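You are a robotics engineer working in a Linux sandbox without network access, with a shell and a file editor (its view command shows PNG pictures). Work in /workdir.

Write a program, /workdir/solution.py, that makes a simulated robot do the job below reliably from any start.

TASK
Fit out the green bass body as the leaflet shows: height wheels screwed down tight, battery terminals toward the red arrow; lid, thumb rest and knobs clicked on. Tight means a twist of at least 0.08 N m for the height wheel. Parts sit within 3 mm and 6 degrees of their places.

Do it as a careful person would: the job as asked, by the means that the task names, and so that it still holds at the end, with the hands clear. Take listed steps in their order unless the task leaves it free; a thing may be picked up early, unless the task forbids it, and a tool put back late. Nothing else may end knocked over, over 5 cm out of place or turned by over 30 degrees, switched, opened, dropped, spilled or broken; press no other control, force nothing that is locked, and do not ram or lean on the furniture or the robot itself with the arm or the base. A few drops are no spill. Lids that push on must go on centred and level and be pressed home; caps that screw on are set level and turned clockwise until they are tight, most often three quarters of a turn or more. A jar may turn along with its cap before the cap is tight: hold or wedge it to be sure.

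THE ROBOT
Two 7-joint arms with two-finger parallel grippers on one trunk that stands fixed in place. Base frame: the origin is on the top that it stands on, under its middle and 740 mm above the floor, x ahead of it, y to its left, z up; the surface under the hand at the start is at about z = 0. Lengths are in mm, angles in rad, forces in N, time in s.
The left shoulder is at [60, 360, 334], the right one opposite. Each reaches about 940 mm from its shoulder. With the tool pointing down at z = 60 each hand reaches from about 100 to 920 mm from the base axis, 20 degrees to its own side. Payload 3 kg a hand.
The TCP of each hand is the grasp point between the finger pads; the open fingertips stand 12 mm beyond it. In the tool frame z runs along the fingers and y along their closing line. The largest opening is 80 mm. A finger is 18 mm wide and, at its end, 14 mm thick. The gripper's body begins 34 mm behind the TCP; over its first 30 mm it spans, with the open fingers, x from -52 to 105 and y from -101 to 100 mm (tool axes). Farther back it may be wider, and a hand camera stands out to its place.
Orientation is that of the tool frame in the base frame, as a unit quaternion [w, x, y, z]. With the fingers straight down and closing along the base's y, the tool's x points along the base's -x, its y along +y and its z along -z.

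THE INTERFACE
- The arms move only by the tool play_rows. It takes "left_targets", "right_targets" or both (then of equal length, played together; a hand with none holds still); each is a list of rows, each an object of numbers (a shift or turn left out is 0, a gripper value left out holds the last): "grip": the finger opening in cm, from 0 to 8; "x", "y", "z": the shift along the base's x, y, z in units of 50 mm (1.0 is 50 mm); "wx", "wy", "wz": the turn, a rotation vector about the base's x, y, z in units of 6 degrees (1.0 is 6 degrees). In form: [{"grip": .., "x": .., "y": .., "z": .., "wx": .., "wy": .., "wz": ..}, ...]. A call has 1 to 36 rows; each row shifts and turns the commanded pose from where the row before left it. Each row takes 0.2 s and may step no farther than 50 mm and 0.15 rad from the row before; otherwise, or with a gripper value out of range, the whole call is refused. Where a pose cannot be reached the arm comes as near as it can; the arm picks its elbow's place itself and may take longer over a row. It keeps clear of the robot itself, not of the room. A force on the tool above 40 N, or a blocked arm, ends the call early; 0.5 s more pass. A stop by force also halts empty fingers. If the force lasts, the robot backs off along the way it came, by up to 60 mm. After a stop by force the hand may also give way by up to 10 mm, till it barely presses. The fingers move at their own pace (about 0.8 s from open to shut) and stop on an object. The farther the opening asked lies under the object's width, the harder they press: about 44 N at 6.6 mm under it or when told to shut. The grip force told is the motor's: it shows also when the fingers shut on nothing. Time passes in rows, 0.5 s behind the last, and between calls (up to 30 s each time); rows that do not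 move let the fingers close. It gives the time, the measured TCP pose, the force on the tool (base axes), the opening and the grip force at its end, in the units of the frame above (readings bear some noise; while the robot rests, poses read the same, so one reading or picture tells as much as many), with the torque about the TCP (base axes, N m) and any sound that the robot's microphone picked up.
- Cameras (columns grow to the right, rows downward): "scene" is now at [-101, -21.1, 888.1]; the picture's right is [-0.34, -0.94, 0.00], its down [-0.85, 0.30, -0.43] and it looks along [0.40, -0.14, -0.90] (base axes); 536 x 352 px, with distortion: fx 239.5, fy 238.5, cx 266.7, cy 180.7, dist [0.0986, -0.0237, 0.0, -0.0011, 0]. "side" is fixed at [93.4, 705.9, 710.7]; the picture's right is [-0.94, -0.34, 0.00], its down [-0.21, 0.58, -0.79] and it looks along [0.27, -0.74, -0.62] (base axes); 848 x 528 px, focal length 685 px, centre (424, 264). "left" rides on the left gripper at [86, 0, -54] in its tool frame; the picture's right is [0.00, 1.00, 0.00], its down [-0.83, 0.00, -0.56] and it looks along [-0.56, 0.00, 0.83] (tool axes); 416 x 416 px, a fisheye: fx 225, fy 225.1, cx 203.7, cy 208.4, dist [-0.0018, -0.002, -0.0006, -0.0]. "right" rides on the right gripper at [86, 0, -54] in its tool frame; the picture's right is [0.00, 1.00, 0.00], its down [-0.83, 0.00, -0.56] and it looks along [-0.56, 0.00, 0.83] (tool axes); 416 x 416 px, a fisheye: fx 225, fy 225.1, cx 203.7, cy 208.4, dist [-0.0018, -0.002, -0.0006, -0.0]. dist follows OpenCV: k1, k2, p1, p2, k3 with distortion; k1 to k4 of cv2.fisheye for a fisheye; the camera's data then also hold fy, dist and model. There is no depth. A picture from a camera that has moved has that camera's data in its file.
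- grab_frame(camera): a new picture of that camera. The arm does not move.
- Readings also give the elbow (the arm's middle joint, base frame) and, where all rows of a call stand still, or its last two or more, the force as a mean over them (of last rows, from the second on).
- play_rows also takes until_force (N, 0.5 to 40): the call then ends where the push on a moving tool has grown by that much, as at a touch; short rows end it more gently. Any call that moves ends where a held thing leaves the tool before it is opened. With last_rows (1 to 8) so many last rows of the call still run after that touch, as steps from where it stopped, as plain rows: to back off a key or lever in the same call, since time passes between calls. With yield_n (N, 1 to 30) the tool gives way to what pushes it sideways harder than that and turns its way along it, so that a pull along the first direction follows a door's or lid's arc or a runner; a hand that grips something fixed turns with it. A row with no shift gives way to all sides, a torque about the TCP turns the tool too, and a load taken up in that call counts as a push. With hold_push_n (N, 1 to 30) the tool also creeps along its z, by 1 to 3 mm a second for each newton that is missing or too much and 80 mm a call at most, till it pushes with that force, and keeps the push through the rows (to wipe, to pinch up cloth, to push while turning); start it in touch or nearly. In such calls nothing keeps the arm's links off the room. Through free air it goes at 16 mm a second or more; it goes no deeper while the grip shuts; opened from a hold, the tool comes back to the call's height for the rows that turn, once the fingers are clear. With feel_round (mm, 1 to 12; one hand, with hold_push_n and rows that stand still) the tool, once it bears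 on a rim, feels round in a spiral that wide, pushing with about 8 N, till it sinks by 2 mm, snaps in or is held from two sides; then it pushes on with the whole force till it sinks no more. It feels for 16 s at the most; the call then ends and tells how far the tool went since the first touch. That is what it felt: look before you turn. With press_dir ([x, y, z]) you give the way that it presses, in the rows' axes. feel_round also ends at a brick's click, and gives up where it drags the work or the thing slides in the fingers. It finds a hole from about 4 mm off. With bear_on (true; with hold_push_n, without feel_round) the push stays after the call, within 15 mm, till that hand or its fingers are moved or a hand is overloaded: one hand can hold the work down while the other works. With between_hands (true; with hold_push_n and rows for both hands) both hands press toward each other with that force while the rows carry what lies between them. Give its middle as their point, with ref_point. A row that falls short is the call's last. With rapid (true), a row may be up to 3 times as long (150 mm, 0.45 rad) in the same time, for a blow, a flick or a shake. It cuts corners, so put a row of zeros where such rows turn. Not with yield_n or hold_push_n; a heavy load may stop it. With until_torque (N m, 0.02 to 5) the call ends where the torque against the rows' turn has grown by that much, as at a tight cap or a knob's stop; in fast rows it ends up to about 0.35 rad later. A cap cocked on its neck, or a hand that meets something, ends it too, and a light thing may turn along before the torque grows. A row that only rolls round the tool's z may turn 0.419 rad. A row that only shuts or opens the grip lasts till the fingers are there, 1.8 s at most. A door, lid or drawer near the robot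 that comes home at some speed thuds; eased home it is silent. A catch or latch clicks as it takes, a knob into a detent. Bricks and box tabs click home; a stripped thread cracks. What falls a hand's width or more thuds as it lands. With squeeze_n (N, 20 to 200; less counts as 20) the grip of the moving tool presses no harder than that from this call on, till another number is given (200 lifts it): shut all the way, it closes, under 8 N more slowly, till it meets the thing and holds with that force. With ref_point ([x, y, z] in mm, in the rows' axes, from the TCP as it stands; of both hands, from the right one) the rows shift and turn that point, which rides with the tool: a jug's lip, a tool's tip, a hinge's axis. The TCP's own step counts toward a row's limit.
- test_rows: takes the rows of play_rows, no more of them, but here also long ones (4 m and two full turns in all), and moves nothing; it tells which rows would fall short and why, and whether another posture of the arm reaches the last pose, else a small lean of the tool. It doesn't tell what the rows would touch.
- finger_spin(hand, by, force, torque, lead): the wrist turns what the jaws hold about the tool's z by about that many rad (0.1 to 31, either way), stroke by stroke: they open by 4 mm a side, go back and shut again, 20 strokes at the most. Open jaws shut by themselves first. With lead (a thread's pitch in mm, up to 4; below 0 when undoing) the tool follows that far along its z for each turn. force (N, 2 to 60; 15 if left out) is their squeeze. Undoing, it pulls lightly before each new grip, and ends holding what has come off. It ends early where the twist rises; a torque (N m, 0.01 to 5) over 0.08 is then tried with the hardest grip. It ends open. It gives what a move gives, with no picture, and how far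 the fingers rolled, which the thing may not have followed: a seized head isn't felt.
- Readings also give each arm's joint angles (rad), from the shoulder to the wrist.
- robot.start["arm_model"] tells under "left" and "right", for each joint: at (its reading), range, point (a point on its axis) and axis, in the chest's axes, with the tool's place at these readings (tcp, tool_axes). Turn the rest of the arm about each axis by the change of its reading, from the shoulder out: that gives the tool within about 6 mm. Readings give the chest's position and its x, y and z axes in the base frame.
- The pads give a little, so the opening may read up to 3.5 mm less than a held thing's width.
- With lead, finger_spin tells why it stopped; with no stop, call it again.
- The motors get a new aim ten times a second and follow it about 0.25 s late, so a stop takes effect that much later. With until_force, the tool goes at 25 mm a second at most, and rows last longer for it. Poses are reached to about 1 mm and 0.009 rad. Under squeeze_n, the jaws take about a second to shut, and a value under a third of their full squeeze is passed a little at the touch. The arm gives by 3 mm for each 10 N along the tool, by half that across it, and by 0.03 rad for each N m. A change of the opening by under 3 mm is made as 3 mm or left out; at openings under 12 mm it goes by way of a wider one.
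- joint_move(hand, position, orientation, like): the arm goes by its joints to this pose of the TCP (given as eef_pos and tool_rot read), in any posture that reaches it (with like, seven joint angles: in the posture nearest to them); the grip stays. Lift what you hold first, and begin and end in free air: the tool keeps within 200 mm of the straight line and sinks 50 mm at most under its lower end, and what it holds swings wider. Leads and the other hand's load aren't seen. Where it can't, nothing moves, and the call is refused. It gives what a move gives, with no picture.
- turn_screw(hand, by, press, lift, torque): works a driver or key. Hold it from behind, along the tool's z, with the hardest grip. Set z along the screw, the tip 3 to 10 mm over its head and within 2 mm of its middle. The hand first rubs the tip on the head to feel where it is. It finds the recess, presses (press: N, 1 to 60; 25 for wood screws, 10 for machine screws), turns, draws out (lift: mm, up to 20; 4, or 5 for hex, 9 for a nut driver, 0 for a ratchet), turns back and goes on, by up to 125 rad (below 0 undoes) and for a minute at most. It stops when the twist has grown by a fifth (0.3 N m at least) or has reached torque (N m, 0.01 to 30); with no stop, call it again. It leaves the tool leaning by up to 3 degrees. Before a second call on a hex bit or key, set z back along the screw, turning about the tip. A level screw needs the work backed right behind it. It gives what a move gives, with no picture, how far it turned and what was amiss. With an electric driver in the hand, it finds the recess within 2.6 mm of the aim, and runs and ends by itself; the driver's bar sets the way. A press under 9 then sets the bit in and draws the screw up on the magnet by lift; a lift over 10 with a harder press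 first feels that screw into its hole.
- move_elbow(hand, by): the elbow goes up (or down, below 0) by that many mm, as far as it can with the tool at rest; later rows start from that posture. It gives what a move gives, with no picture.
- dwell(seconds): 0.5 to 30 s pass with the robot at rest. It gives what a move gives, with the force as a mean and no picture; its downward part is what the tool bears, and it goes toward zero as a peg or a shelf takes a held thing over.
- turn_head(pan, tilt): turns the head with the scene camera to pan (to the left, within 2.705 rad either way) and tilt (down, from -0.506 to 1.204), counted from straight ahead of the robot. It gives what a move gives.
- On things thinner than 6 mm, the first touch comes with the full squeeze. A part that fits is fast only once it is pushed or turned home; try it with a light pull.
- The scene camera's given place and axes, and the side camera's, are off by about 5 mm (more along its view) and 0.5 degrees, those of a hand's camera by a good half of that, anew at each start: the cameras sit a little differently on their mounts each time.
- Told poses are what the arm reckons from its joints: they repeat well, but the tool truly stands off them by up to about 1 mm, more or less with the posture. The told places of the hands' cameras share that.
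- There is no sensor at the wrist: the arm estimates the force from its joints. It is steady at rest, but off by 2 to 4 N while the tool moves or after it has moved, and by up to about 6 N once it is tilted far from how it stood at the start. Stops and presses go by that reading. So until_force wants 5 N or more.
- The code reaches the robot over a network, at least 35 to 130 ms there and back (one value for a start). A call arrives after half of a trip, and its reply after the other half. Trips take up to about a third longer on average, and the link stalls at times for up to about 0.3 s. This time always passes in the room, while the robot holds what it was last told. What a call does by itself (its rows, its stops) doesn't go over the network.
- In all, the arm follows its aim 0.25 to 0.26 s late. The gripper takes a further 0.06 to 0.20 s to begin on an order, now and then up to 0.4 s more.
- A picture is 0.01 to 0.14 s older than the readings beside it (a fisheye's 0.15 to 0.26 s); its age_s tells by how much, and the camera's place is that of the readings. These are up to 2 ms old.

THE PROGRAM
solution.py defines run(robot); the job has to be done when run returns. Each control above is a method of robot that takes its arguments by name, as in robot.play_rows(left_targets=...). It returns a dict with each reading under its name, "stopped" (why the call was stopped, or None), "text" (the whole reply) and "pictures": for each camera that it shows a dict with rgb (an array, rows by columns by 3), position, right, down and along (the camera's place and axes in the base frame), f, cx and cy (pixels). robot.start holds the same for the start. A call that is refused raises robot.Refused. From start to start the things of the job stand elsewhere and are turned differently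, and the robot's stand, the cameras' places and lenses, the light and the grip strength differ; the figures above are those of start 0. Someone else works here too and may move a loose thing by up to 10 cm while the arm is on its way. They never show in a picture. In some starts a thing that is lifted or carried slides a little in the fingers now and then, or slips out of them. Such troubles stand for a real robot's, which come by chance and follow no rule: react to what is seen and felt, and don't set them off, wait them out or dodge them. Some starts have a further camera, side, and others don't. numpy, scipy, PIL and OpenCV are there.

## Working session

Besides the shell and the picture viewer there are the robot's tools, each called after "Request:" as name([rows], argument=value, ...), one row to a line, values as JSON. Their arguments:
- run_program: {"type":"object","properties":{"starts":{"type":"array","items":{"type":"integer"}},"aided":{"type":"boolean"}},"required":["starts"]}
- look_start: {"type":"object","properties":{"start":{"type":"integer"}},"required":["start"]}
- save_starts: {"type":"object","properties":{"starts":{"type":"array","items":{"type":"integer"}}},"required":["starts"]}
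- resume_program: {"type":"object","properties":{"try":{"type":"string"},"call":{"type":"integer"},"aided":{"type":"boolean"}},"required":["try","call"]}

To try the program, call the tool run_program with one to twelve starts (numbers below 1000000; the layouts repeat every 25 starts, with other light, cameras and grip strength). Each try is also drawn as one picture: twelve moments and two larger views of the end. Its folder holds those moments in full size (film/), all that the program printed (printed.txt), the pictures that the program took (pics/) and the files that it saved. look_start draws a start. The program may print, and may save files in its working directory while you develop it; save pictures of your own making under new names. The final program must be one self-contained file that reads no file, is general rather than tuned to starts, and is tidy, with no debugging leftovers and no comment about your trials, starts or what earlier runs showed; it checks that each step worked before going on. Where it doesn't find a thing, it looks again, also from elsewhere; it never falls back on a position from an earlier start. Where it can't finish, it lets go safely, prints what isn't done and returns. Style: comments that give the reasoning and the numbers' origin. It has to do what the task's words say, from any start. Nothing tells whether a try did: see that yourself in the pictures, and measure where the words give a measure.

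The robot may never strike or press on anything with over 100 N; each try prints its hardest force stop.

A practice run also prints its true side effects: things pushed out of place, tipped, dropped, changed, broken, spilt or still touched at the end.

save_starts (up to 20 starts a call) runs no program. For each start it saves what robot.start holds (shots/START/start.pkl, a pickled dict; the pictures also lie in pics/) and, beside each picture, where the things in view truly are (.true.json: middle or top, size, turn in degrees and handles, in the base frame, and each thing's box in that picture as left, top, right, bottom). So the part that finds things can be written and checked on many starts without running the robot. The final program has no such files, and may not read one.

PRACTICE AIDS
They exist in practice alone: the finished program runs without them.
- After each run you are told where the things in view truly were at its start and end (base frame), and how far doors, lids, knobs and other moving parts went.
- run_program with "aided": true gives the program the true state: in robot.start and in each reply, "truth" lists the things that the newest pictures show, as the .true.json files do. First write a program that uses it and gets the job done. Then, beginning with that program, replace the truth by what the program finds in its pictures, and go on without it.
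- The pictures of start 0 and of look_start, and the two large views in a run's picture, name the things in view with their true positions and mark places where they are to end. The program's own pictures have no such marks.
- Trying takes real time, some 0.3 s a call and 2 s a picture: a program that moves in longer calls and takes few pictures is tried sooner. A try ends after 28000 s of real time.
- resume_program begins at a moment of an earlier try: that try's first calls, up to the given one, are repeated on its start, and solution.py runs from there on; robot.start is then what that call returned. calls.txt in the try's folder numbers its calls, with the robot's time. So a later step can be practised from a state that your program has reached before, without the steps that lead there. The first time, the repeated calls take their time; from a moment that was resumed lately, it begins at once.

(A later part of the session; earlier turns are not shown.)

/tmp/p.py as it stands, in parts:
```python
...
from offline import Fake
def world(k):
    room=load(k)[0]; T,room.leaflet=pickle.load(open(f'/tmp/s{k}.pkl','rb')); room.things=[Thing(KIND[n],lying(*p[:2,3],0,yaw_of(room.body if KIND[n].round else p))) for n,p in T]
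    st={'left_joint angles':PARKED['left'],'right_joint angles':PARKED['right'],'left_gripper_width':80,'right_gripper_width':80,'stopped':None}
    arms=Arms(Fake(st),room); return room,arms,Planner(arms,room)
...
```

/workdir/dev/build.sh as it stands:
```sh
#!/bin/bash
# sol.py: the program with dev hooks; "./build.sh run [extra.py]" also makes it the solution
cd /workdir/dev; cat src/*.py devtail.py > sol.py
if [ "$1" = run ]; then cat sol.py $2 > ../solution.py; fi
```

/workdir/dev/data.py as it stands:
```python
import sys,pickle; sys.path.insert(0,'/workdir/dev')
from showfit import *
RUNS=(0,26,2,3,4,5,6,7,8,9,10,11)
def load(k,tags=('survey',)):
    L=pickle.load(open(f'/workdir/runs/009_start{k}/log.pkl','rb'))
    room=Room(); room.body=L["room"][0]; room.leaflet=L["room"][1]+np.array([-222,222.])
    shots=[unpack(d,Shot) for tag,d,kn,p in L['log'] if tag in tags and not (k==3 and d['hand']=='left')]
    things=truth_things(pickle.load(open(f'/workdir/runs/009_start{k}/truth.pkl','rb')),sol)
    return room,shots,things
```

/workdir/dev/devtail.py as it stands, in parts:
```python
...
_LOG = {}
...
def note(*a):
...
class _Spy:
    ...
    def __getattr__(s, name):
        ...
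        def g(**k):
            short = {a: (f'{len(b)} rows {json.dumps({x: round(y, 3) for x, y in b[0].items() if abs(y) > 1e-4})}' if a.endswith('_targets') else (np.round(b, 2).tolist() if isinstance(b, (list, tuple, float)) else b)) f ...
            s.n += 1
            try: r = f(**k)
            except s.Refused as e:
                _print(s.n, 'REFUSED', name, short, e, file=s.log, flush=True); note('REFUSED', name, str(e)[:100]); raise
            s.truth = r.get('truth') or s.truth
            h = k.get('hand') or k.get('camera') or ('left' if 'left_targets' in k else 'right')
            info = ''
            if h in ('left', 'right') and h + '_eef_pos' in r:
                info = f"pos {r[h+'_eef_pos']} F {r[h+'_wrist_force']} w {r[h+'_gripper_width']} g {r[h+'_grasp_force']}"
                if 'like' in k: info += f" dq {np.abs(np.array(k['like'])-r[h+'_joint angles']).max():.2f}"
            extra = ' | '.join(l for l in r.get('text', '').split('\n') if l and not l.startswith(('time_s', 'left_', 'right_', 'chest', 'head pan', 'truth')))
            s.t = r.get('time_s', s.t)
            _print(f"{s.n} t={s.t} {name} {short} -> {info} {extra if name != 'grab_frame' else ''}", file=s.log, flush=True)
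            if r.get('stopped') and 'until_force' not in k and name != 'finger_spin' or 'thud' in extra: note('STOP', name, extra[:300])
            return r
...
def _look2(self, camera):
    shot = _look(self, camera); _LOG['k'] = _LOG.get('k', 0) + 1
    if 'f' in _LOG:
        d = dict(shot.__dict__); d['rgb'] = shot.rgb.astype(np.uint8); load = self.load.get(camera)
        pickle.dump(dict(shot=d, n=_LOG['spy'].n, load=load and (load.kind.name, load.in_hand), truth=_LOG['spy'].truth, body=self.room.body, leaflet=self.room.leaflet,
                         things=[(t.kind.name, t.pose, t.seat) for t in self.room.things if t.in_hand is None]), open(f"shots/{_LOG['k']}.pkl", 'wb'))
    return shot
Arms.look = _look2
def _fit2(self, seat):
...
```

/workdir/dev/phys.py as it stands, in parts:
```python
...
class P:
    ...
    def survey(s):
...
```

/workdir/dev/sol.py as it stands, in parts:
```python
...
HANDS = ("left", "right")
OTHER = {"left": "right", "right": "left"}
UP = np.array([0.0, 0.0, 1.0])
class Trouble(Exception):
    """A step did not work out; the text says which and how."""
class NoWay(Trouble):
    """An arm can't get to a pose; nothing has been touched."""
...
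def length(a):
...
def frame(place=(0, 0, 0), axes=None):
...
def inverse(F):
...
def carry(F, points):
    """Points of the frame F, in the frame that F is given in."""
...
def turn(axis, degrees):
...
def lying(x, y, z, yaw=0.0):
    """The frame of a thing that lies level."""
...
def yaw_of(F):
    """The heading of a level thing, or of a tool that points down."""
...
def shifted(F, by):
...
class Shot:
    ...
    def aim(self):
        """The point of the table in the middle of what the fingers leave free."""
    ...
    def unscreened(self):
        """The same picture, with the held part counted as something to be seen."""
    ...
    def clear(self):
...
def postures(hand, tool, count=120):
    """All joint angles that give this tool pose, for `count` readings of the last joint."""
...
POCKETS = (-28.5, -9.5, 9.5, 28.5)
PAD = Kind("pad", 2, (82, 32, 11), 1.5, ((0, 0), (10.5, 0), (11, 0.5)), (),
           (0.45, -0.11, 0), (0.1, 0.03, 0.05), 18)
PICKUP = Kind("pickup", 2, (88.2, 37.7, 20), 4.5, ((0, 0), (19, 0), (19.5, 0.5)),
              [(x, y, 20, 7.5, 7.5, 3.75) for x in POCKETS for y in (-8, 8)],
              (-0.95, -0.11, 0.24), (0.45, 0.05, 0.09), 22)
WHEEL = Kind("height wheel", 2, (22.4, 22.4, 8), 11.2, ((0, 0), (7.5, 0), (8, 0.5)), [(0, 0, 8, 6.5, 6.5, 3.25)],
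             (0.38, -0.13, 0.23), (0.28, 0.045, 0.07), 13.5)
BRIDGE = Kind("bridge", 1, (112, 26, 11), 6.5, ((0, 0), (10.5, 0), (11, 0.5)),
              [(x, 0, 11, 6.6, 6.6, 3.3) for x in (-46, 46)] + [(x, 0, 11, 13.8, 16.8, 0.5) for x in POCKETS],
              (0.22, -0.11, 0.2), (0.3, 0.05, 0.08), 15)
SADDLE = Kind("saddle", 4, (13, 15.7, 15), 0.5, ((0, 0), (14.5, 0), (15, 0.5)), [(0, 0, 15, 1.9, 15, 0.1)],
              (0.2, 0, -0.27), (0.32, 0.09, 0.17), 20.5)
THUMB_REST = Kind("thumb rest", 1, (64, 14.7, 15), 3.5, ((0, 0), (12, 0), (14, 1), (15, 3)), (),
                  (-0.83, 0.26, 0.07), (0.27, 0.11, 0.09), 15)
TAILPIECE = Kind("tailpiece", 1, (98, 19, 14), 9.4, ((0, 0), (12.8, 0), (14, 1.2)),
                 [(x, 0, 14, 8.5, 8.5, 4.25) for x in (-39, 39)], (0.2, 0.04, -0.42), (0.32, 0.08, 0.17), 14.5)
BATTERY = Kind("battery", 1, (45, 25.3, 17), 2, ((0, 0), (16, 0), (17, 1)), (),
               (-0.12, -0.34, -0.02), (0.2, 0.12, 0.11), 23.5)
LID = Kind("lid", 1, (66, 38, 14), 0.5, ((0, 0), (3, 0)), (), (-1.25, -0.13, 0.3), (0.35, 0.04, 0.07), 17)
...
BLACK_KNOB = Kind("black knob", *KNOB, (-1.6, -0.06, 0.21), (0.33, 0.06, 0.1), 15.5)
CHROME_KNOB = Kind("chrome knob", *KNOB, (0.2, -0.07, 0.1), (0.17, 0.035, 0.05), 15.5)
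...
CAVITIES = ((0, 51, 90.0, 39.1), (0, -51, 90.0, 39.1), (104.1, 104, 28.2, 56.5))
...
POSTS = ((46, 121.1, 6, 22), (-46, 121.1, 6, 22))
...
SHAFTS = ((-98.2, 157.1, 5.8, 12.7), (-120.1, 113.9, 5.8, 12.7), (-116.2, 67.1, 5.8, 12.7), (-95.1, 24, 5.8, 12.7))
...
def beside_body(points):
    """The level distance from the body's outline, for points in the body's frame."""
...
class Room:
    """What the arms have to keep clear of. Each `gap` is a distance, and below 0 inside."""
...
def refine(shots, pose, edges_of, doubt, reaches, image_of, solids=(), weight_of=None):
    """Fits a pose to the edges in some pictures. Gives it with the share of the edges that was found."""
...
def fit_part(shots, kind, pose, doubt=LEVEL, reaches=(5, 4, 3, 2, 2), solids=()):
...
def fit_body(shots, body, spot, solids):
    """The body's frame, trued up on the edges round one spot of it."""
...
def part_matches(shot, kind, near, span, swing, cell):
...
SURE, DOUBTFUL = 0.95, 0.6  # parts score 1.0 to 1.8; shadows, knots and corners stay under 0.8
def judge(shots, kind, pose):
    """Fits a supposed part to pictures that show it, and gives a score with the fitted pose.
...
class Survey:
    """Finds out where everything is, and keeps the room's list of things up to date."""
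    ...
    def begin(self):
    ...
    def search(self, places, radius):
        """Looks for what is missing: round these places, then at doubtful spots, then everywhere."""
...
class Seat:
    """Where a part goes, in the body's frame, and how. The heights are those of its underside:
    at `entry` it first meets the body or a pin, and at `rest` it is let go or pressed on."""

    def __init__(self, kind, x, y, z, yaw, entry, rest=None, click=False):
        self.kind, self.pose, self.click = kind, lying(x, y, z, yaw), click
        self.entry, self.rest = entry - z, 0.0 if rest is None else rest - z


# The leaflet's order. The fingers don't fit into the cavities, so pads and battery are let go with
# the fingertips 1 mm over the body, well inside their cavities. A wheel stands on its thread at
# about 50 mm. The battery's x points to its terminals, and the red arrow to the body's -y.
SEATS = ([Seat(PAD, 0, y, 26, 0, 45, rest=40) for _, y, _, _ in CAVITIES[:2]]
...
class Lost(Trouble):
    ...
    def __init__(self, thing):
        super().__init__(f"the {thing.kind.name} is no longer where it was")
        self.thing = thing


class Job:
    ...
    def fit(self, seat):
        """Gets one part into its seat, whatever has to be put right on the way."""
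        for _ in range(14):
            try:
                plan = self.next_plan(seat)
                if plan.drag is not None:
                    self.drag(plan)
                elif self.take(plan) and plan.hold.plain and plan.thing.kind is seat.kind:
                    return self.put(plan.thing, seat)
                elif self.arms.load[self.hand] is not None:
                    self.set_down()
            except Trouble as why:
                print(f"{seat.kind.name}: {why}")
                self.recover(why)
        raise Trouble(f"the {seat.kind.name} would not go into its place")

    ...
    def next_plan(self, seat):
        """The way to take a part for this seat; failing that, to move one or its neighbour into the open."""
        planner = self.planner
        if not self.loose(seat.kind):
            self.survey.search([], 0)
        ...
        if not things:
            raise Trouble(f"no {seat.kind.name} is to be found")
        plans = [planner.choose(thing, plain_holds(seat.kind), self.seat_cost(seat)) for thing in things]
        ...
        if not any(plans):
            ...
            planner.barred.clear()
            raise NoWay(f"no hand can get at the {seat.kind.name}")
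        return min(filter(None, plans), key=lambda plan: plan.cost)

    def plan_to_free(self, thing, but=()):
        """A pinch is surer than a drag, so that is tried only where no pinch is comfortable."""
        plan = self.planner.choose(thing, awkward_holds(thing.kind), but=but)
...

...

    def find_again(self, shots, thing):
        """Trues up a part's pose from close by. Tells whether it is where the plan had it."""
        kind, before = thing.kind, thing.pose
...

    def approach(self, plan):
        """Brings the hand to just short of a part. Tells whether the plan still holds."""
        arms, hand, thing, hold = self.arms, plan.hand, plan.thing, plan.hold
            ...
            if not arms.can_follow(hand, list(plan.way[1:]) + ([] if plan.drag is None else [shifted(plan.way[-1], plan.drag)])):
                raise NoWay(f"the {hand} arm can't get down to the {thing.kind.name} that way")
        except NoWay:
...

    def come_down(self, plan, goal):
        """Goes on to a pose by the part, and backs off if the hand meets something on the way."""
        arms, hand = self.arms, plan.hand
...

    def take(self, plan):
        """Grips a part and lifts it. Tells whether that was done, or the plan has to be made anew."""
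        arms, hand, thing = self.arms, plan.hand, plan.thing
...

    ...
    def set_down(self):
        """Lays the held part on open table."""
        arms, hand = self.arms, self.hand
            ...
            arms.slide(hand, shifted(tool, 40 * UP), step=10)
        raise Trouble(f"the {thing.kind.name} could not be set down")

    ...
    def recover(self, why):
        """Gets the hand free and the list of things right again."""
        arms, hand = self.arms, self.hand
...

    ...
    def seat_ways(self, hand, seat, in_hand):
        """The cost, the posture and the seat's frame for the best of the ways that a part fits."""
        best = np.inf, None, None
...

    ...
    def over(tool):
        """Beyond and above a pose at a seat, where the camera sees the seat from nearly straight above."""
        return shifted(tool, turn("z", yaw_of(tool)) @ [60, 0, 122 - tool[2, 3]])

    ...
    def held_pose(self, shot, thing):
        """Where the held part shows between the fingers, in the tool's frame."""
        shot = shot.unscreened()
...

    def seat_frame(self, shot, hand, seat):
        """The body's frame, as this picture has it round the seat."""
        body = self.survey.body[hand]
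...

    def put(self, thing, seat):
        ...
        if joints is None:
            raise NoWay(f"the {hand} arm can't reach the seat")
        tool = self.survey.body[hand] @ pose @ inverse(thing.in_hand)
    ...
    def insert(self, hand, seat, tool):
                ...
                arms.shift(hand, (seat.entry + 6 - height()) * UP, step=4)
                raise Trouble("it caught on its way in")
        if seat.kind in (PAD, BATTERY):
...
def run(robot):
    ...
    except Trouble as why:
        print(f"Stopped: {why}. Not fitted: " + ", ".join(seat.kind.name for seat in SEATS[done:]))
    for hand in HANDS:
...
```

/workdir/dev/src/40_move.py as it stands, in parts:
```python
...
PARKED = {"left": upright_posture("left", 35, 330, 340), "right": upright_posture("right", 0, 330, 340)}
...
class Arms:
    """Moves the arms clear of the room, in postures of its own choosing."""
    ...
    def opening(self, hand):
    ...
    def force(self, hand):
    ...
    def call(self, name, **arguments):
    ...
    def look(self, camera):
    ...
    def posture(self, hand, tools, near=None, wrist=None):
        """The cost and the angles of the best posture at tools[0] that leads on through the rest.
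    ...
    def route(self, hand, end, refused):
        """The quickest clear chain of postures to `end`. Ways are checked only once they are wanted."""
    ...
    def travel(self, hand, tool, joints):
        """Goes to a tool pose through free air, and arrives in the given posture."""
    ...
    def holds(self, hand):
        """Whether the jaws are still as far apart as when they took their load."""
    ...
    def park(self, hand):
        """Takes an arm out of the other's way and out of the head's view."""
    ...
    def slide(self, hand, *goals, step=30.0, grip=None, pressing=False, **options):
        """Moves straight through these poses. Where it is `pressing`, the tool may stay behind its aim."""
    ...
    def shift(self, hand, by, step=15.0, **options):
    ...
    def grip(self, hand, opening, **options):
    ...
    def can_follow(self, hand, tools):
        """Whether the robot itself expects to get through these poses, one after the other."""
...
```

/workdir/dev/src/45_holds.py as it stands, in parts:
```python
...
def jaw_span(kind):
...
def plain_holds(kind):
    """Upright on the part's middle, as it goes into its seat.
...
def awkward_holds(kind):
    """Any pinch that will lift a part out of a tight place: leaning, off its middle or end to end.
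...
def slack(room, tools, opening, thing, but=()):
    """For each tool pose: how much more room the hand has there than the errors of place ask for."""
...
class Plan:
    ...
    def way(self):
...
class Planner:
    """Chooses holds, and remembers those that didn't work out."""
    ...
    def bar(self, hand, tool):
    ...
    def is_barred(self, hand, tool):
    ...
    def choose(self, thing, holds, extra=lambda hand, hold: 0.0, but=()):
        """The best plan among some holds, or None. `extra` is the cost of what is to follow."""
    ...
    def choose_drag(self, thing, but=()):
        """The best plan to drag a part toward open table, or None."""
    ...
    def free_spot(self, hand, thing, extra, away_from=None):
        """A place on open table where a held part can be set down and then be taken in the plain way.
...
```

```bash
cd /workdir/dev; cat > src/60_job.py <<'E'


# ---------------------------------------------------------------- the job

class Seat:
    """Where a part goes, in the body's frame, and how. The heights are those of its underside:
    at `entry` it first meets the body or a pin, and at `rest` it is let go, turned or pressed on."""

    def __init__(self, kind, x, y, z, yaw, entry, rest=None, click=False):
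        self.kind, self.pose, self.click = kind, lying(x, y, z, yaw), click
        self.entry, self.rest = entry - z, 0.0 if rest is None else rest - z


# The leaflet's order. The fingers don't fit into the cavities, so pads and battery are let go with
# the fingertips 1 mm over the body, well inside their cavities. A wheel stands on its thread at
# about 50 mm. The battery's x points to its terminals, and the red arrow to the body's -y.
SEATS = ([Seat(PAD, 0, y, 26, 0, 45, rest=40) for _, y, _, _ in CAVITIES[:2]]
         + [Seat(PICKUP, 0, y, 37, 0, 45) for _, y, _, _ in CAVITIES[:2]]
         + [Seat(WHEEL, x, y, 45, 0, 67, rest=50) for x, y, _, _ in POSTS]
         + [Seat(BRIDGE, 0, 121.1, 53, 0, 67)]
         + [Seat(SADDLE, x, 121.1, 59, 0, 64) for x in POCKETS]
         + [Seat(THUMB_REST, 78, -1, 45, 90, 53, rest=46, click=True), Seat(TAILPIECE, 0, 177.3, 45, 0, 60)]
         + [Seat(BATTERY, 104.1, 104.5, 26, -90, 45, rest=34.5), Seat(LID, 104.1, 104, 44, 90, 47, rest=45, click=True)]
         + [Seat(kind, x, y, 47, 0, 57.7, rest=48, click=True)
            for kind, (x, y, _, _) in zip((BLACK_KNOB, BLACK_KNOB, CHROME_KNOB, CHROME_KNOB), SHAFTS)])
DROPPED_IN = (PAD, BATTERY)
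OVER_BODY = 122.0  # the TCP's height where a held part clears all that stands on the body


class Job:
    def __init__(self, robot):
        self.room = Room()
        self.arms = Arms(robot, self.room)
        self.survey = Survey(self.arms, self.room)
        self.planner = Planner(self.arms, self.room)
        self.hand = "right"
        self.lost_at = []

    def fit(self, seat):
        """Gets one part into its seat, whatever has to be put right on the way."""
        troubled = False
        for attempt in range(24):
            if attempt % 8 == 0:
                self.planner.barred.clear()
            try:
                if troubled:
                    self.recover()
                troubled = False
                plan = self.next_plan(seat)
                if plan.drag is not None:
                    self.drag(plan)
                elif self.take(plan):
                    if plan.hold.plain:
                        return self.put(plan.thing, seat)
                    self.set_down(plan.frees)
            except Trouble as why:
                print(f"{seat.kind.name}: {why}")
                troubled = True
        raise Trouble(f"the {seat.kind.name} would not go into its place")

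    def loose(self, kind=None):
        return [thing for thing in self.room.things if thing.seat is None and kind in (None, thing.kind)]

    def next_plan(self, seat):
        """The way to take a part for this seat; failing that, to move one or its neighbour into the open."""
        if not self.loose(seat.kind):
            self.survey.search([], 0)
        things = self.loose(seat.kind)
        if not things:
            raise Trouble(f"no {seat.kind.name} is to be found")
        plans = [self.planner.choose(thing, plain_holds(seat.kind), self.seat_cost(seat)) for thing in things]
        if not any(plan and plan.cost < 5 for plan in plans):
            plans += [self.plan_to_free(thing) for thing in things]
        if not any(plans):
            plans = [plan for thing in things for plan in self.plans_to_make_room(thing)]
        if not any(plans):
            raise NoWay(f"no hand can get at the {seat.kind.name}")
        return min(filter(None, plans), key=lambda plan: plan.cost)

    def plan_to_free(self, thing, but=()):
        """A pinch is surer than a drag, so that is tried only where no pinch is comfortable."""
        plan = self.planner.choose(thing, awkward_holds(thing.kind), but=but)
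        if not plan or plan.cost > 4:
            drag = self.planner.choose_drag(thing, but)
            if drag and (not plan or drag.cost + 2 < plan.cost):
                plan = drag
        if plan:
            plan.cost += 2.5
        return plan

    def plans_to_make_room(self, thing):
        """Plans to move the neighbours within a hand's length; best one that alone is in the way."""
        for other in self.loose():
            if other is not thing and length(other.place - thing.place) < 190:
                plan = self.plan_to_free(other)
                if plan:
                    plan.frees = thing
                    plan.cost += length(other.place - thing.place) / 20 + (0 if self.plan_to_free(thing, [other]) else 20)
                    yield plan

    # -- taking and moving loose parts

    def lose(self, thing):
        """Strikes a part from the list, to be looked for; gives the trouble to raise."""
        self.room.things.remove(thing)
        self.lost_at.append(thing.place)
        return Trouble(f"the {thing.kind.name} is no longer where it was")

    def find_again(self, shots, thing):
        """Trues up a part's pose from close by. Tells whether it is where the plan had it."""
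        kind, before = thing.kind, thing.pose
        guesses = [pose for _, pose in islice(part_matches(shots[-1], kind, before, 16, 24, 1.0), 2)]
        if kind is SADDLE:
            guesses.append(next(part_matches(shots[-1], kind, before @ lying(0, 0, 0, 90), 16, 45, 1.0))[1])
        score, pose = max((judge(shots, kind, guess) for guess in guesses), key=lambda found: found[0])
        note("find_again", kind.name, score, (inverse(before) @ pose)[:2, 3], yaw_of(inverse(before) @ pose))
        if score < 0.75:
            raise self.lose(thing)
        thing.pose = pose
        return length((pose - before)[:3, 3]) < 5 and abs(yaw_of(inverse(before) @ pose)) < 15

    def approach(self, plan):
        """Brings the hand to just short of a part. Tells whether the plan still holds."""
        arms, hand, thing, hold = self.arms, plan.hand, plan.thing, plan.hold
        arms.park(OTHER[hand])
        self.hand = hand
        if arms.opening(hand) < 78:
            arms.grip(hand, 80)
        try:
            arms.travel(hand, plan.way[0], plan.joints)
            shots = [arms.look(hand)]
            if not self.find_again(shots, thing) or slack(self.room, plan.way[-1:], hold.opening, thing)[0] < -1:
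                return False
            if not arms.can_follow(hand, list(plan.way[1:]) + ([] if plan.drag is None else [shifted(plan.way[-1], plan.drag)])):
                raise NoWay(f"the {hand} arm can't get down to the {thing.kind.name} that way")
        except NoWay:
            self.planner.bar(hand, plan.way[-1])
            raise
        if not hold.plain:
            arms.slide(hand, plan.way[0], grip=hold.opening)
            return True
        arms.slide(hand, plan.way[2], plan.way[3], step=20, grip=hold.opening)
        # A last look from close by shows whether the part has been moved meanwhile.
        shots.append(arms.look(hand))
        if not self.find_again(shots, thing):
            arms.slide(hand, plan.way[2])
            return False
        if length((plan.way[3] - arms.aim[hand])[:3, 3]) > 1:
            arms.slide(hand, plan.way[3])
        return True

    def come_down(self, plan, goal):
        """Goes on to a pose by the part, and backs off if the hand meets something on the way."""
        arms, hand = self.arms, plan.hand
        start = arms.aim[hand]
        arms.slide(hand, goal, step=4, until_force=10)
        if length((arms.tool(hand) - goal)[:3, 3]) > 3:
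            note("met", (arms.tool(hand) - goal)[:3, 3], arms.force(hand), arms.state["stopped"])
            arms.slide(hand, start, step=10)
            self.planner.bar(hand, plan.way[-1])
            raise self.lose(plan.thing)

    def take(self, plan):
        """Grips a part and lifts it. Tells whether that was done, or the plan has to be made anew."""
        arms, hand, thing = self.arms, plan.hand, plan.thing
        if not self.approach(plan):
            return False
        self.come_down(plan, plan.way[-1])
        # The pad is foam: the lightest grip leaves it its shape.
        arms.grip(hand, 0, squeeze_n=20 if thing.kind is PAD else 200)
        short = plan.hold.span - arms.opening(hand)
        note("grip", thing.kind.name, arms.opening(hand), arms.state[hand + "_grasp_force"])
        if not -1.2 < short < (9 if thing.kind is PAD else 4.5 if thing.kind is BATTERY else 1.9):
            arms.grip(hand, plan.hold.opening)
            arms.slide(hand, plan.way[-2], step=10)
            raise self.lose(thing)
        # The jaws have squared the part, and centred it between them.
        place = carry(inverse(arms.tool(hand)), thing.place) * [1, 0, 1]
        thing.in_hand = frame(place, plan.hold.way[-1][:3, :3].T)
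        arms.load[hand], arms.held_at[hand] = thing, arms.opening(hand)
        if plan.hold.plain:
            self.seen_in_hand = self.held_pose(arms.look(hand), thing)
        arms.shift(hand, 45 * UP, step=12)
        return True

    def drag(self, plan):
        arms, hand, thing = self.arms, plan.hand, plan.thing
        if not self.approach(plan):
            return
        self.come_down(plan, shifted(plan.way[-1], 2.5 * UP))
        # The arm gives 3 mm for each 10 N, so an aim 3.5 mm under the top presses with about 11 N.
        arms.slide(hand, shifted(plan.way[-1], -3.5 * UP), step=2, pressing=True)
        arms.shift(hand, plan.drag, step=4, pressing=True)
        arms.shift(hand, 14 * UP, step=5)
        arms.shift(hand, -35 * plan.way[-1][:3, 2], grip=80)
        shot, before = arms.look(hand), thing.pose
        near = shifted(before, plan.drag / 2)
        guesses = islice(part_matches(shot, thing.kind, near, length(plan.drag) / 2 + 15, 90, 1.0), 3)
        score, pose = max((judge([shot], thing.kind, pose) for _, pose in guesses), key=lambda found: found[0])
        note("dragged", thing.kind.name, score, plan.drag, (pose - before)[:3, 3], yaw_of(pose) - yaw_of(before))
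        if score < SURE:
            raise self.lose(thing)
        thing.pose = pose
        if length((pose - before)[:3, 3]) < 4:
            self.planner.bar(hand, plan.way[-1])

    def set_down(self, away_from=None):
        """Lays the held part on open table."""
        arms, hand = self.arms, self.hand
        thing = arms.load[hand]
        taken = [other.seat for other in self.room.things if other.kind is thing.kind and other.seat is not None]
        seat = [seat for seat in SEATS if seat.kind is thing.kind][len(taken)]
        for _ in range(5):
            pose, joints = self.planner.free_spot(hand, thing, self.seat_cost(seat), away_from)
            tool = pose @ inverse(thing.in_hand)
            self.planner.bar(hand, tool)
            try:
                arms.travel(hand, shifted(tool, 40 * UP), joints)
            except NoWay:
                continue
            arms.slide(hand, shifted(tool, 6 * UP), step=4, until_force=8)
            arms.slide(hand, shifted(tool, -UP), step=1.2, until_force=6)
            note("set", pose[:2, 3], (arms.tool(hand) - tool)[2, 3])
            if (arms.tool(hand) - tool)[2, 3] < 7:
                self.planner.barred.pop()
                self.let_go(hand, 14)
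                thing.pose = pose
                arms.shift(hand, 10 * UP - 35 * tool[:3, 2])
                return
            arms.slide(hand, shifted(tool, 40 * UP), step=10)
        raise Trouble(f"the {thing.kind.name} could not be set down")

    def let_go(self, hand, wider):
        arms = self.arms
        thing, arms.load[hand] = arms.load[hand], None
        thing.pose, thing.in_hand = arms.tool(hand) @ thing.in_hand, None
        arms.grip(hand, max(arms.held_at[hand], jaw_span(thing.kind) if thing.kind is PAD else 0) + wider)

    def rise(self, hand):
        """Takes a hand straight up to where it can travel from."""
        place = self.arms.aim[hand][:3, 3]
        height = OVER_BODY if beside_body(carry(inverse(self.room.body), place)) < 60 else 65
        if place[2] < height:
            self.arms.shift(hand, (height - place[2]) * UP, step=10)

    def recover(self):
        """Gets the hand free and the list of things right again."""
        arms, hand = self.arms, self.hand
        thing = arms.load[hand]
        if thing is not None and not arms.holds(hand):
            self.let_go(hand, 14)
            self.lose(thing)
        self.rise(hand)
        if arms.load[hand] is not None:
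            self.set_down()
        if self.lost_at:
            arms.grip(hand, 80)
            places, self.lost_at = self.lost_at, []
            # Whoever moves things here moves them by 10 cm at the most.
            self.survey.search(places, 110)

    # -- fitting parts

    def seat_ways(self, hand, seat, in_hand):
        """The cost, the posture and the seat's frame for the best of the ways that a part fits."""
        arms, best = self.arms, (np.inf, None, None)
        for swing in (0,) if seat.kind is BATTERY else range(0, 360, 30 if seat.kind.round else 180):
            pose = seat.pose @ lying(0, 0, 0, swing)
            tool = self.survey.body[hand] @ pose @ inverse(in_hand)
            cost, joints = arms.posture(hand, [self.over(tool), shifted(tool, seat.rest * UP)], arms.joints(hand), 0)
            if cost < best[0] and not self.planner.is_barred(hand, tool):
                best = cost, joints, pose
        return best

    @staticmethod
    def over(tool):
        """Beyond and above a pose at a seat, where the camera sees the seat from nearly straight above."""
        return shifted(tool, turn("z", yaw_of(tool)) @ [60, 0, OVER_BODY - tool[2, 3]])

    def seat_cost(self, seat):
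        known = {}

        def cost(hand, hold):
            key = hand, seat.kind is BATTERY and abs(yaw_of(hold.way[-1])) > 90
            if key not in known:
                known[key] = 0.5 * self.seat_ways(hand, seat, inverse(hold.way[-1]))[0]
            return known[key]
        return cost

    def held_pose(self, shot, thing):
        """Where the held part shows between the fingers, in the tool's frame."""
        shot = shot.unscreened()
        pose, share = fit_part([shot], thing.kind, shot.tool @ thing.in_hand, (2, 0.5, 0.2, 1e-3, 1e-3, 0.01), (3, 2, 2))
        free, share2 = fit_part([shot], thing.kind, shot.tool @ thing.in_hand, (3, 0.5, 3, 1e-3, 0.1, 0.01), (6, 4, 3, 2, 2))
        d = inverse(shot.tool @ thing.in_hand)
        note("held", thing.kind.name, (d @ pose)[:2, 3], share, "free", (d @ free)[:3, 3], np.degrees((d @ free)[0, 2]), share2)
        return inverse(shot.tool) @ pose

    def seat_frame(self, shot, hand, seat):
        """The body's frame, as this picture has it round the seat."""
        body = self.survey.body[hand]
        fitted = [thing for thing in self.room.things if thing.seat is not None]
        solids = {thing: carry(body @ thing.seat, thing.kind.corners) for thing in fitted}
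        found, share = fit_body([shot], body, seat.pose[:3, 3], list(solids.values()))
        note("body", (inverse(body @ seat.pose) @ found @ seat.pose)[:3, 3], share)
        if seat.kind is SADDLE:
            # The pockets leave a saddle 0.4 mm a side, less than the bridge has on its posts.
            bridge = next(thing for thing in fitted if thing.kind is BRIDGE)
            pose, share = fit_part([shot], BRIDGE, found @ bridge.seat, solids=[solids[thing] for thing in fitted if thing.kind is SADDLE])
            note("bridge", (inverse(found @ bridge.seat) @ pose)[:3, 3], share)
            found = pose @ inverse(bridge.seat)
        return found

    def put(self, thing, seat):
        arms, hand = self.arms, self.hand
        cost, joints, pose = self.seat_ways(hand, seat, thing.in_hand)
        if joints is None:
            raise NoWay(f"the {hand} arm can't reach the seat")
        tool = self.survey.body[hand] @ pose @ inverse(thing.in_hand)
        try:
            arms.travel(hand, self.over(tool), joints)
        except NoWay:
            self.planner.bar(hand, tool)
            raise
        shot = arms.look(hand)
        self.held_pose(shot, thing)
        body = self.seat_frame(shot, hand, seat)
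        tool = body @ pose @ inverse(thing.in_hand)
        above = shifted(tool, (OVER_BODY - tool[2, 3]) * UP)
        arms.slide(hand, above, shifted(tool, (seat.entry + 4) * UP), step=15)
        self.held_pose(arms.look(hand), thing)
        self.insert(hand, seat, tool)
        note("in at", (inverse(tool) @ arms.tool(hand))[:2, 3], "yaw", yaw_of(tool) - yaw_of(body))
        if seat.click:
            self.click_on(hand, tool)
        if seat.kind is WHEEL:
            self.screw_down(hand, tool)
        self.let_go(hand, 12)
        arms.shift(hand, (OVER_BODY - arms.aim[hand][2, 3]) * UP, step=12)
        arms.slide(hand, self.over(tool), grip=80)
        thing.pose, thing.seat = self.room.body @ pose, pose
        shot = arms.look(hand)
        found, share = refine([shot], body @ pose, lambda eye: seat.kind.top, (3, 3, 0.2, 1e-3, 1e-3, 1e-3 if seat.kind.round else 0.1),
                              (6, 4, 3, 2, 2), lambda shot: shot.rgb)
        off = inverse(body @ pose) @ found
        note("SEATED", seat.kind.name, off[:3, 3], yaw_of(off), share)

    def insert(self, hand, seat, tool):
        """Lowers the held part into its seat, and feels for the way in if it catches."""
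        arms = self.arms
        # An aim 1.5 mm too deep makes sure of the touch, with under 5 N.
        bottom = tool[2, 3] + seat.rest - (0 if seat.kind in DROPPED_IN else 1.5)

        def goes_in():
            arms.shift(hand, (bottom - arms.aim[hand][2, 3]) * UP, step=1.2, until_force=7)
            short = arms.tool(hand)[2, 3] - tool[2, 3] - seat.rest
            note("down", short, (inverse(tool) @ arms.tool(hand))[:2, 3], arms.force(hand), bool(arms.state["stopped"]))
            return short < (3 if seat.kind is WHEEL else 1.6)

        if goes_in():
            return
        arms.shift(hand, 0 * UP, hold_push_n=8, feel_round=3)
        if goes_in():
            return
        for x, y in ((0, 0), (0.8, 0), (-0.8, 0), (0, 0.7), (0, -0.7), (1.6, 0), (-1.6, 0)):
            start = shifted(tool @ lying(x, y, 0), (seat.entry + 2) * UP)
            arms.slide(hand, shifted(arms.aim[hand], (start - arms.aim[hand])[2, 3] * UP), start, step=4)
            if goes_in():
                return
        raise Trouble("it caught on its way in")

    def click_on(self, hand, tool):
        """Presses harder by steps of 4 N till the part snaps home; the stiffest needs 26 N."""
        arms, trace = self.arms, []
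        for _ in range(12):
            trace.append((round(float((arms.tool(hand) - tool)[2, 3]), 1), round(float(arms.force(hand)[2]))))
            if "heard" in arms.state["text"] or (arms.tool(hand) - arms.aim[hand])[2, 3] > 11.5:
                break
            arms.shift(hand, -1.3 * UP, until_force=40)
        note("press", trace, [line for line in arms.state["text"].split("\n") if "heard" in line])
        arms.shift(hand, (arms.tool(hand) - arms.aim[hand])[2, 3] * UP, step=4)

    def screw_down(self, hand, tool):
        arms = self.arms
        for _ in range(5):
            reply = arms.call("finger_spin", hand=hand, by=31, force=15, torque=0.15, lead=1.5)
            note("spin", (arms.tool(hand) - tool)[:3, 3], reply["stopped"], arms.opening(hand))
            if reply["stopped"]:
                break
        arms.aim[hand] = arms.tool(hand)


def run(robot):
    job = Job(robot)
    done = 0
    try:
        job.survey.begin()
        for seat in SEATS:
            job.fit(seat)
            done += 1
    except Trouble as why:
        print(f"Stopped: {why}. Not fitted: " + ", ".join(seat.kind.name for seat in SEATS[done:]))
    for hand in HANDS:
        try:
            job.rise(hand)
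            job.arms.park(hand)
        except Trouble as why:
            print(f"The {hand} arm stays where it is: {why}")
E
python3 - <<'E'
p='/workdir/dev/devtail.py'; s=open(p).read()
s=s.replace('''    return shot
Arms.look''','''        if load and _LOG['spy'].truth:
            T = shot.tool @ load.in_hand; c = carry(T, (0, 0, load.kind.height / 2))
            t = min(_LOG['spy'].truth, key=lambda t: length(t['centre'] - c)); d = (t['centre'] - c) @ shot.tool[:3, :3]
            if length(d) < 25 and (length(d) > 2.2 or t['tilt'] > 1): note('TRUE-IN-HAND', t['name'], d, 'tilt', t['tilt'])
    return shot
Arms.look''')
open(p,'w').write(s)
E
./build.sh; sed -i 's/def world(k)/def world(k)/' /tmp/p.py; cat > /tmp/p2.py <<'E'
import sys; sys.path.insert(0,'/tmp')
from p import *
print=sol._print
for k in map(int,sys.argv[1:]):
    room,arms,pl=world(k); t0=time.time()
    job=Job.__new__(Job); job.room,job.arms,job.planner=room,arms,pl; job.survey=Survey(arms,room); job.survey.body={h:room.body for h in HANDS}
    for seat in SEATS:
        for n in range(8):
            t1=time.time()
            plan=job.next_plan(seat); t=plan.thing
            if plan.hold.plain:
                t.pose,t.seat=room.body@seat.pose,seat.pose; break
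            print(k,t.kind.name,t.place[:2].round(),d(plan),'q5',plan.joints[4].round(1),'frees' if plan.frees else '',end=' ')
            if plan.drag is not None: t.pose=shifted(t.pose,plan.drag); print(); continue
            h=plan.hand; T=shifted(plan.way[-1],45*UP); q=postures(h,T); q=q[np.abs(q-plan.joints).max(1).argmin()]
            x,y,z,w=Rotation.from_matrix(T[:3,:3]).as_quat(); arms.state={**arms.state,h+'_joint angles':q,h+'_eef_pos':T[:3,3],h+'_tool_rot':[w,x,y,z],h+'_gripper_width':plan.hold.span}
            t.in_hand=inverse(plan.hold.way[-1]); arms.load[h]=t
            st=[s for s in SEATS if s.kind is t.kind][sum(o.kind is t.kind and o.seat is not None for o in room.things)]
            pose,j=pl.free_spot(h,t,job.seat_cost(st),plan.frees)
            try: r=len(arms.route(h,j,[]))
            except NoWay as e: r='NOWAY'
            print('->',pose[:2,3].round(),'q5',j[4].round(1),'route',r,f'{time.time()-t1:.0f}s')
            t.pose,t.in_hand,arms.load[h]=pose,None,None; arms.state[h+'_joint angles']=PARKED[h]
        else: print('STUCK')
    print(k,'total',round(time.time()-t0))
E
sed -i "s/'stopped':None}/'stopped':None,**{h+'_eef_pos':np.array([400,0,300.]) for h in HANDS},**{h+'_tool_rot':[0,0,1,0] for h in HANDS}}/" /tmp/p.py
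export OMP_NUM_THREADS=1 OPENBLAS_NUM_THREADS=1; (timeout 550 python3 /tmp/p2.py 0 26 2 3 4 5 > /tmp/o1 2>&1 & timeout 550 python3 /tmp/p2.py 6 7 8 9 10 11 > /tmp/o2 2>&1; wait); cat /tmp/o1 /tmp/o2
```

```text
(no output)
```

```bash
cd /workdir/dev; export OMP_NUM_THREADS=1 OPENBLAS_NUM_THREADS=1; sed -i 's/^print=sol._print/import functools; print=functools.partial(sol._print,flush=True)/' /tmp/p2.py; cat > /tmp/prof.py <<'E'
import cProfile,pstats,sys,signal
sys.argv=['x','26']
def h(*a): raise KeyboardInterrupt
signal.signal(signal.SIGALRM,h); signal.alarm(100)
pr=cProfile.Profile()
try: pr.run(open('/tmp/p2.py').read())
except KeyboardInterrupt: pass
pstats.Stats(pr).sort_stats('cumtime').print_stats(22)
E
python3 /tmp/prof.py 2>&1 | cut -c1-170
```

```text
26 pad [ 239. -438.] right cost 4.1 yaw -94 lean -38 x -14 open 14  q5 0.7  -> [ 264. -623.] q5 -0.3 route 1 1s
26 pickup [ 598. -403.] right cost 4.1 yaw 60 lean 20 x -0 open 0 [-27.61 -47.57   0.  ] q5 0.6  
26 height wheel [ 64. -55.] right cost 6.8 yaw -0 lean -38 x 3 open 7  q5 1.0  -> [146. 137.] q5 1.2 route 2 1s
26 saddle [543. 142.] left cost 3.1 yaw -52 lean 10 x -0 open 14  q5 0.3  -> [546. 176.] q5 0.3 route 1 0s
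26 saddle [643. 250.] left cost 3.3 yaw 16 lean 10 x 0 open 14  q5 -0.2  -> [566. 176.] q5 0.2 route 2 0s
26 saddle [112.  83.] right cost 5.8 yaw -119 lean -0 x 0 open 14  q5 -0.8  -> [146. 117.] q5 -0.5 route 1 0s
26 battery [ 145. -466.] right cost 4.7 yaw -39 lean -38 x -18 open 14  q5 -0.1  -> [ 244. -643.] q5 -0.8 route 2 0s
26 total 10
         11872931 function calls (11855970 primitive calls) in 10.613 seconds

   Ordered by: cumulative time
   List reduced from 2420 to 22 due to restriction <22>

   ncalls  tottime  percall  cumtime  percall filename:lineno(function)
    438/1    0.004    0.000   10.615   10.615 {built-in method builtins.exec}
       26    0.002    0.000    9.048    0.348 /workdir/dev/sol.py:1562(next_plan)
       62    0.021    0.000    8.706    0.140 /workdir/dev/sol.py:1261(choose)
     1425    0.061    0.000    7.035    0.005 /workdir/dev/sol.py:955(posture)
     1935    0.123    0.000    3.783    0.002 /workdir/dev/sol.py:931(gaps)
     1917    0.055    0.000    3.770    0.002 /workdir/dev/sol.py:947(strain)
     2502    0.330    0.000    3.242    0.001 /workdir/dev/sol.py:247(postures)
       10    0.001    0.000    2.845    0.285 /workdir/dev/sol.py:1578(plan_to_free)
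     3899    0.224    0.000    2.010    0.001 /workdir/dev/sol.py:216(arm_shape)
    35904    0.370    0.000    1.763    0.000 /workdir/dev/sol.py:207(spin)
      573    0.013    0.000    1.706    0.003 /workdir/dev/sol.py:1209(slack)
       62    0.011    0.000    1.668    0.027 /workdir/dev/sol.py:1245(with_room)
        2    0.001    0.001    1.632    0.816 /workdir/dev/sol.py:1287(choose_drag)
   238709    1.614    0.000    1.614    0.000 {method 'reduce' of 'numpy.ufunc' objects}
     2526    0.030    0.000    1.523    0.001 /workdir/dev/sol.py:473(stand_gap)
    30024    0.072    0.000    1.354    0.000 /workdir/dev/sol.py:212(angle_about)
   181301    0.267    0.000    1.275    0.000 /workdir/dev/sol.py:27(dot)
      165    0.000    0.000    1.236    0.007 /workdir/dev/sol.py:1781(cost)
       32    0.003    0.000    1.235    0.039 /workdir/dev/sol.py:1762(seat_ways)
```

```bash
cd /workdir/dev; export OMP_NUM_THREADS=1 OPENBLAS_NUM_THREADS=1; for p in "0 2 3 4 5" "6 7 8 9 10 11"; do (for k in $p; do timeout 60 python3 /tmp/p2.py $k || echo " TIMEOUT $k"; done > /tmp/o${p:0:1} 2>&1 &) ; done; sleep 240; cat /tmp/o0 /tmp/o6
```

```text
0 pad [ 109. -560.] right cost 3.8 yaw -139 lean -38 x -3 open 14  q5 0.6  -> [ 184. -675.] q5 1.3 route 1 1s
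0 height wheel [628. 190.] left cost 3.1 yaw 15 lean -0 x 0 open 14  q5 -0.0  -> [604. 185.] q5 -0.0 route 1 1s
0 height wheel [133. 272.] left cost 4.5 yaw -15 lean -50 x -10 open 80 [ 38.9  -38.88   0.  ] q5 0.4  
0 lid [ 219. -481.] right cost 3.7 yaw -97 lean -38 x -3 open 14  q5 0.6  -> [ 364. -515.] q5 0.8 route 1 0s
0 black knob [585.  97.] left cost 3.4 yaw -60 lean 10 x 0 open 14  q5 0.3  -> [584. 125.] q5 0.3 route 1 0s
0 chrome knob [ 291. -585.] right cost 3.0 yaw -45 lean -12 x -1 open 14  q5 0.0   TIMEOUT 0
2 pickup [ 672. -288.] right cost 3.4 yaw -0 lean 20 x 1 open 0 [-55.     0.25   0.  ] q5 -0.1  
2 height wheel [640. 371.] left cost 4.1 yaw -60 lean 27 x -0 open 14  q5 0.9  -> [577. 413.] q5 -0.3 route 2 0s
2 thumb rest [692. 385.] left cost 4.6 yaw -0 lean 20 x 72 open 80 [-27.28  47.76   0.  ] q5 0.2  
2 thumb rest [665. 433.] left cost 4.3 yaw -9 lean 27 x 0 open 14  q5 -0.5  -> [537. 433.] q5 -0.4 route 1 0s
2 tailpiece [119. 195.] right cost 3.5 yaw 125 lean 10 x -1 open 14  q5 0.1  -> [ 354. -226.] q5 0.8 route 2 0s
2 lid [ 124. -188.] left cost 5.2 yaw -14 lean -38 x 9 open 14  q5 0.5  -> [ 274. -226.] q5 0.5 route 1 0s
2 black knob [414. 620.] left cost 2.9 yaw 75 lean -0 x 0 open 14  q5 -0.0   TIMEOUT 2
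3 pad [ 608. -467.] right cost 4.3 yaw -135 lean -35 x -0 open 0 [-27.71 -47.51   0.  ] q5 1.2  
3 pickup [  85. -482.] right cost 3.9 yaw -60 lean -50 x 1 open 0 [ 14.   -53.19   0.  ] q5 -0.1  
3 pickup [  99. -535.] right cost 5.7 yaw 18 lean 19 x -36 open 14  q5 -2.5  -> [ 183. -672.] q5 -1.7 route 1 0s
Traceback (most recent call last):
  File "/tmp/p2.py", line 10, in <module>
    plan=job.next_plan(seat); t=plan.thing
  File "/workdir/dev/sol.py", line 1565, in next_plan
    self.survey.search([], 0)
    ~~~~~~~~~~~~~~~~~~^^^^^^^
  File "/workdir/dev/sol.py", line 1498, in search
    places, radius = self.take_stock([shot for hand in hands for shot in self.look_over(hand, wanted, height)])[:6], 0
                                                                         ~~~~~~~~~~~~~~^^^^^^^^^^^^^^^^^^^^^^
  File "/workdir/dev/sol.py", line 1461, in look_over
    arms.travel(hand, *views.pop(nearest))
    ~~~~~~~~~~~^^^^^^^^^^^^^^^^^^^^^^^^^^^
  File "/workdir/dev/sol.py", line 1057, in travel
    reply = self.call("joint_move", hand=hand, position=(goal[:3, 3] - self.bias[hand]).tolist(),
  File "/workdir/dev/sol.py", line 903, in call
    self.state = getattr(self.robot, name)(**arguments)
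                 ~~~~~~~^^^^^^^^^^^^^^^^^^
AttributeError: 'Fake' object has no attribute 'joint_move'
 TIMEOUT 3
4 pickup [ 128. -508.] right cost 4.6 yaw -83 lean -38 x 3 open 14  q5 0.1  -> [ 415. -502.] q5 0.6 route 2 0s
4 saddle [ 63. 117.] right cost 4.4 yaw 22 lean -25 x -0 open 14  q5 0.4  -> [134. 137.] q5 0.2 route 1 0s
4 black knob [603. 140.] right cost 7.7 yaw 165 lean -50 x 10 open 80 [-38.94  38.84   0.  ] q5 -1.1  
4 black knob [564. 179.] left cost 3.6 yaw -45 lean 19 x 1 open 14  q5 -0.1  -> [554. 198.] q5 -0.2 route 1 0s
4 chrome knob [ 528. -513.] right cost 2.9 yaw -45 lean -0 x 0 open 14  q5 -0.0   TIMEOUT 4
5 pad [ 145. -247.] left cost 5.4 yaw -60 lean 27 x -34 open 14  q5 -1.6  -> [ 273. -223.] q5 -0.3 route 3 0s
5 pickup [ 648. -376.] right cost 4.0 yaw -113 lean -12 x -36 open 14  q5 0.5  -> [ 632. -404.] q5 0.5 route 1 0s
5 saddle [196. 492.] left cost 3.5 yaw 66 lean -38 x 3 open 14  q5 0.2  -> [316. 577.] q5 0.2 route 1 0s
5 saddle [229. 512.] left cost 3.5 yaw 10 lean -38 x 3 open 14  q5 -0.3  -> [316. 577.] q5 -0.3 route 1 0s
5 thumb rest [687. 432.] left cost 3.1 yaw -3 lean 10 x 0 open 14  q5 0.0  -> [635. 476.] q5 0.1 route 1 0s
5 battery [ 565. -213.] right cost 3.3 yaw 45 lean -0 x 0 open 14  q5 0.0  -> [ 593. -224.] q5 -0.0 route 1 0s
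5 black knob [437. 481.] left cost 2.9 yaw 15 lean -0 x 0 open 14  q5 0.0  6 pad [ 195. -226.] left cost 4.8 yaw -49 lean 19 x -33 open 14  q5 -1.0  -> [ 337. -225.] q5 -0.6 route 1 1s
6 saddle [213. 472.] left cost 3.5 yaw 59 lean -38 x 0 open 14  q5 0.2  -> [335. 555.] q5 0.2 route 1 0s
6 black knob [446. 593.] left cost 2.9 yaw 60 lean -0 x 0 open 14  q5 -0.0   TIMEOUT 6
7 pickup [  99. -500.] right cost 5.5 yaw 169 lean 19 x 36 open 14  q5 2.6  -> [ 267. -633.] q5 2.4 route 1 0s
7 height wheel [102. -15.] right cost 6.0 yaw -30 lean -20 x 21 open 80 [27.42 47.68  0.  ] q5 1.1  
7 saddle [602.  90.] left cost 4.0 yaw -60 lean 28 x 1 open 0 [-14.33  53.1    0.  ] q5 -0.0  
7 chrome knob [ 579. -432.] right cost 3.8 yaw 75 lean 19 x 0 open 14  q5 0.5  -> [ 566. -472.] q5 0.6 route 1 0s
7 total 5
8 battery [ 165. -446.] right cost 4.9 yaw 166 lean 19 x 0 open 14  q5 2.7  -> [ 295. -604.] q5 2.5 route NOWAY 0s
8 total 5
9 pickup [ 653. -239.] right cost 4.6 yaw -108 lean -38 x -40 open 14  q5 1.2  -> [ 612. -246.] q5 1.2 route 1 0s
9 saddle [574. 316.] left cost 4.2 yaw -65 lean 27 x 0 open 14  q5 1.2  -> [575. 374.] q5 0.1 route 3 0s
9 saddle [204. 374.] left cost 5.0 yaw -167 lean 10 x -0 open 14  q5 -2.7  -> [375. 475.] q5 -2.8 route 1 0s
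9 battery [ 99. -11.] right cost 4.5 yaw 30 lean -50 x 2 open 0 [ 53.07 -14.44   0.  ] q5 0.5  
9 black knob [323. 407.] left cost 3.2 yaw 30 lean -25 x -0 open 14  q5 0.2   TIMEOUT 9
10 pad [ 140. -569.] right cost 3.9 yaw -115 lean -38 x 9 open 14  q5 0.4  -> [ 145. -675.] q5 1.3 route 1 1s
10 pickup [ 220. -458.] right cost 3.6 yaw -24 lean -38 x 3 open 14  q5 -0.1  -> [ 344. -535.] q5 -0.1 route 1 0s
10 bridge [633. 257.] left cost 3.5 yaw -15 lean 20 x 1 open 0 [-47.66  27.46   0.  ] q5 0.1  
10 saddle [597.  88.] left cost 4.0 yaw -60 lean 28 x 2 open 0 [-14.28  53.11   0.  ] q5 -0.1  
10 saddle [175. 280.] right cost 4.3 yaw 167 lean 19 x 0 open 14  q5 -0.3  -> [244. 245.] q5 0.3 route 2 0s
10 battery [  48. -215.] left cost 4.0 yaw -78 lean 10 x -9 open 14  q5 -0.5  -> [364. 145.] q5 -0.2 route 2 0s
10 chrome knob [ 537. -452.] right cost 2.9 yaw 45 lean -0 x 0 open 14  q5 0.0   TIMEOUT 10
11 pad [ 198. -437.] right cost 3.7 yaw -8 lean -38 x 14 open 14  q5 -0.2  -> [ 237. -644.] q5 -0.8 route 1 0s
11 pickup [ 559. -551.] right cost 3.5 yaw -52 lean 10 x -11 open 14  q5 -0.4  -> [ 537. -504.] q5 -0.5 route 1 0s
11 saddle [560. 116.] left cost 4.8 yaw -105 lean 28 x -20 open 80 [ 0.06 55.    0.  ] q5 0.9  
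11 saddle [560. 171.] right cost 4.2 yaw 144 lean -38 x 0 open 14  q5 -0.8  -> [418. 176.] q5 -0.7 route 1 0s
11 saddle [614. 151.] left cost 5.1 yaw -0 lean 28 x 29 open 80 [-47.6   27.56   0.  ] q5 0.6  
11 saddle [566. 178.] left cost 4.6 yaw 122 lean -38 x 0 open 14  q5 1.9  -> [538. 236.] q5 1.8 route 1 0s
11 saddle [465. 115.] left cost 5.8 yaw -49 lean 19 x -0 open 14  q5 -0.5  -> [418. 156.] q5 -0.5 route 1 0s
11 thumb rest [189. 238.] left cost 3.6 yaw -27 lean -38 x -0 open 14  q5 0.1  -> [358. 196.] q5 0.3 route 1 0s
11 chrome knob [ 499. -371.] right cost 4.0 yaw 90 lean 27 x -0 open 14  q5 0.7  
```

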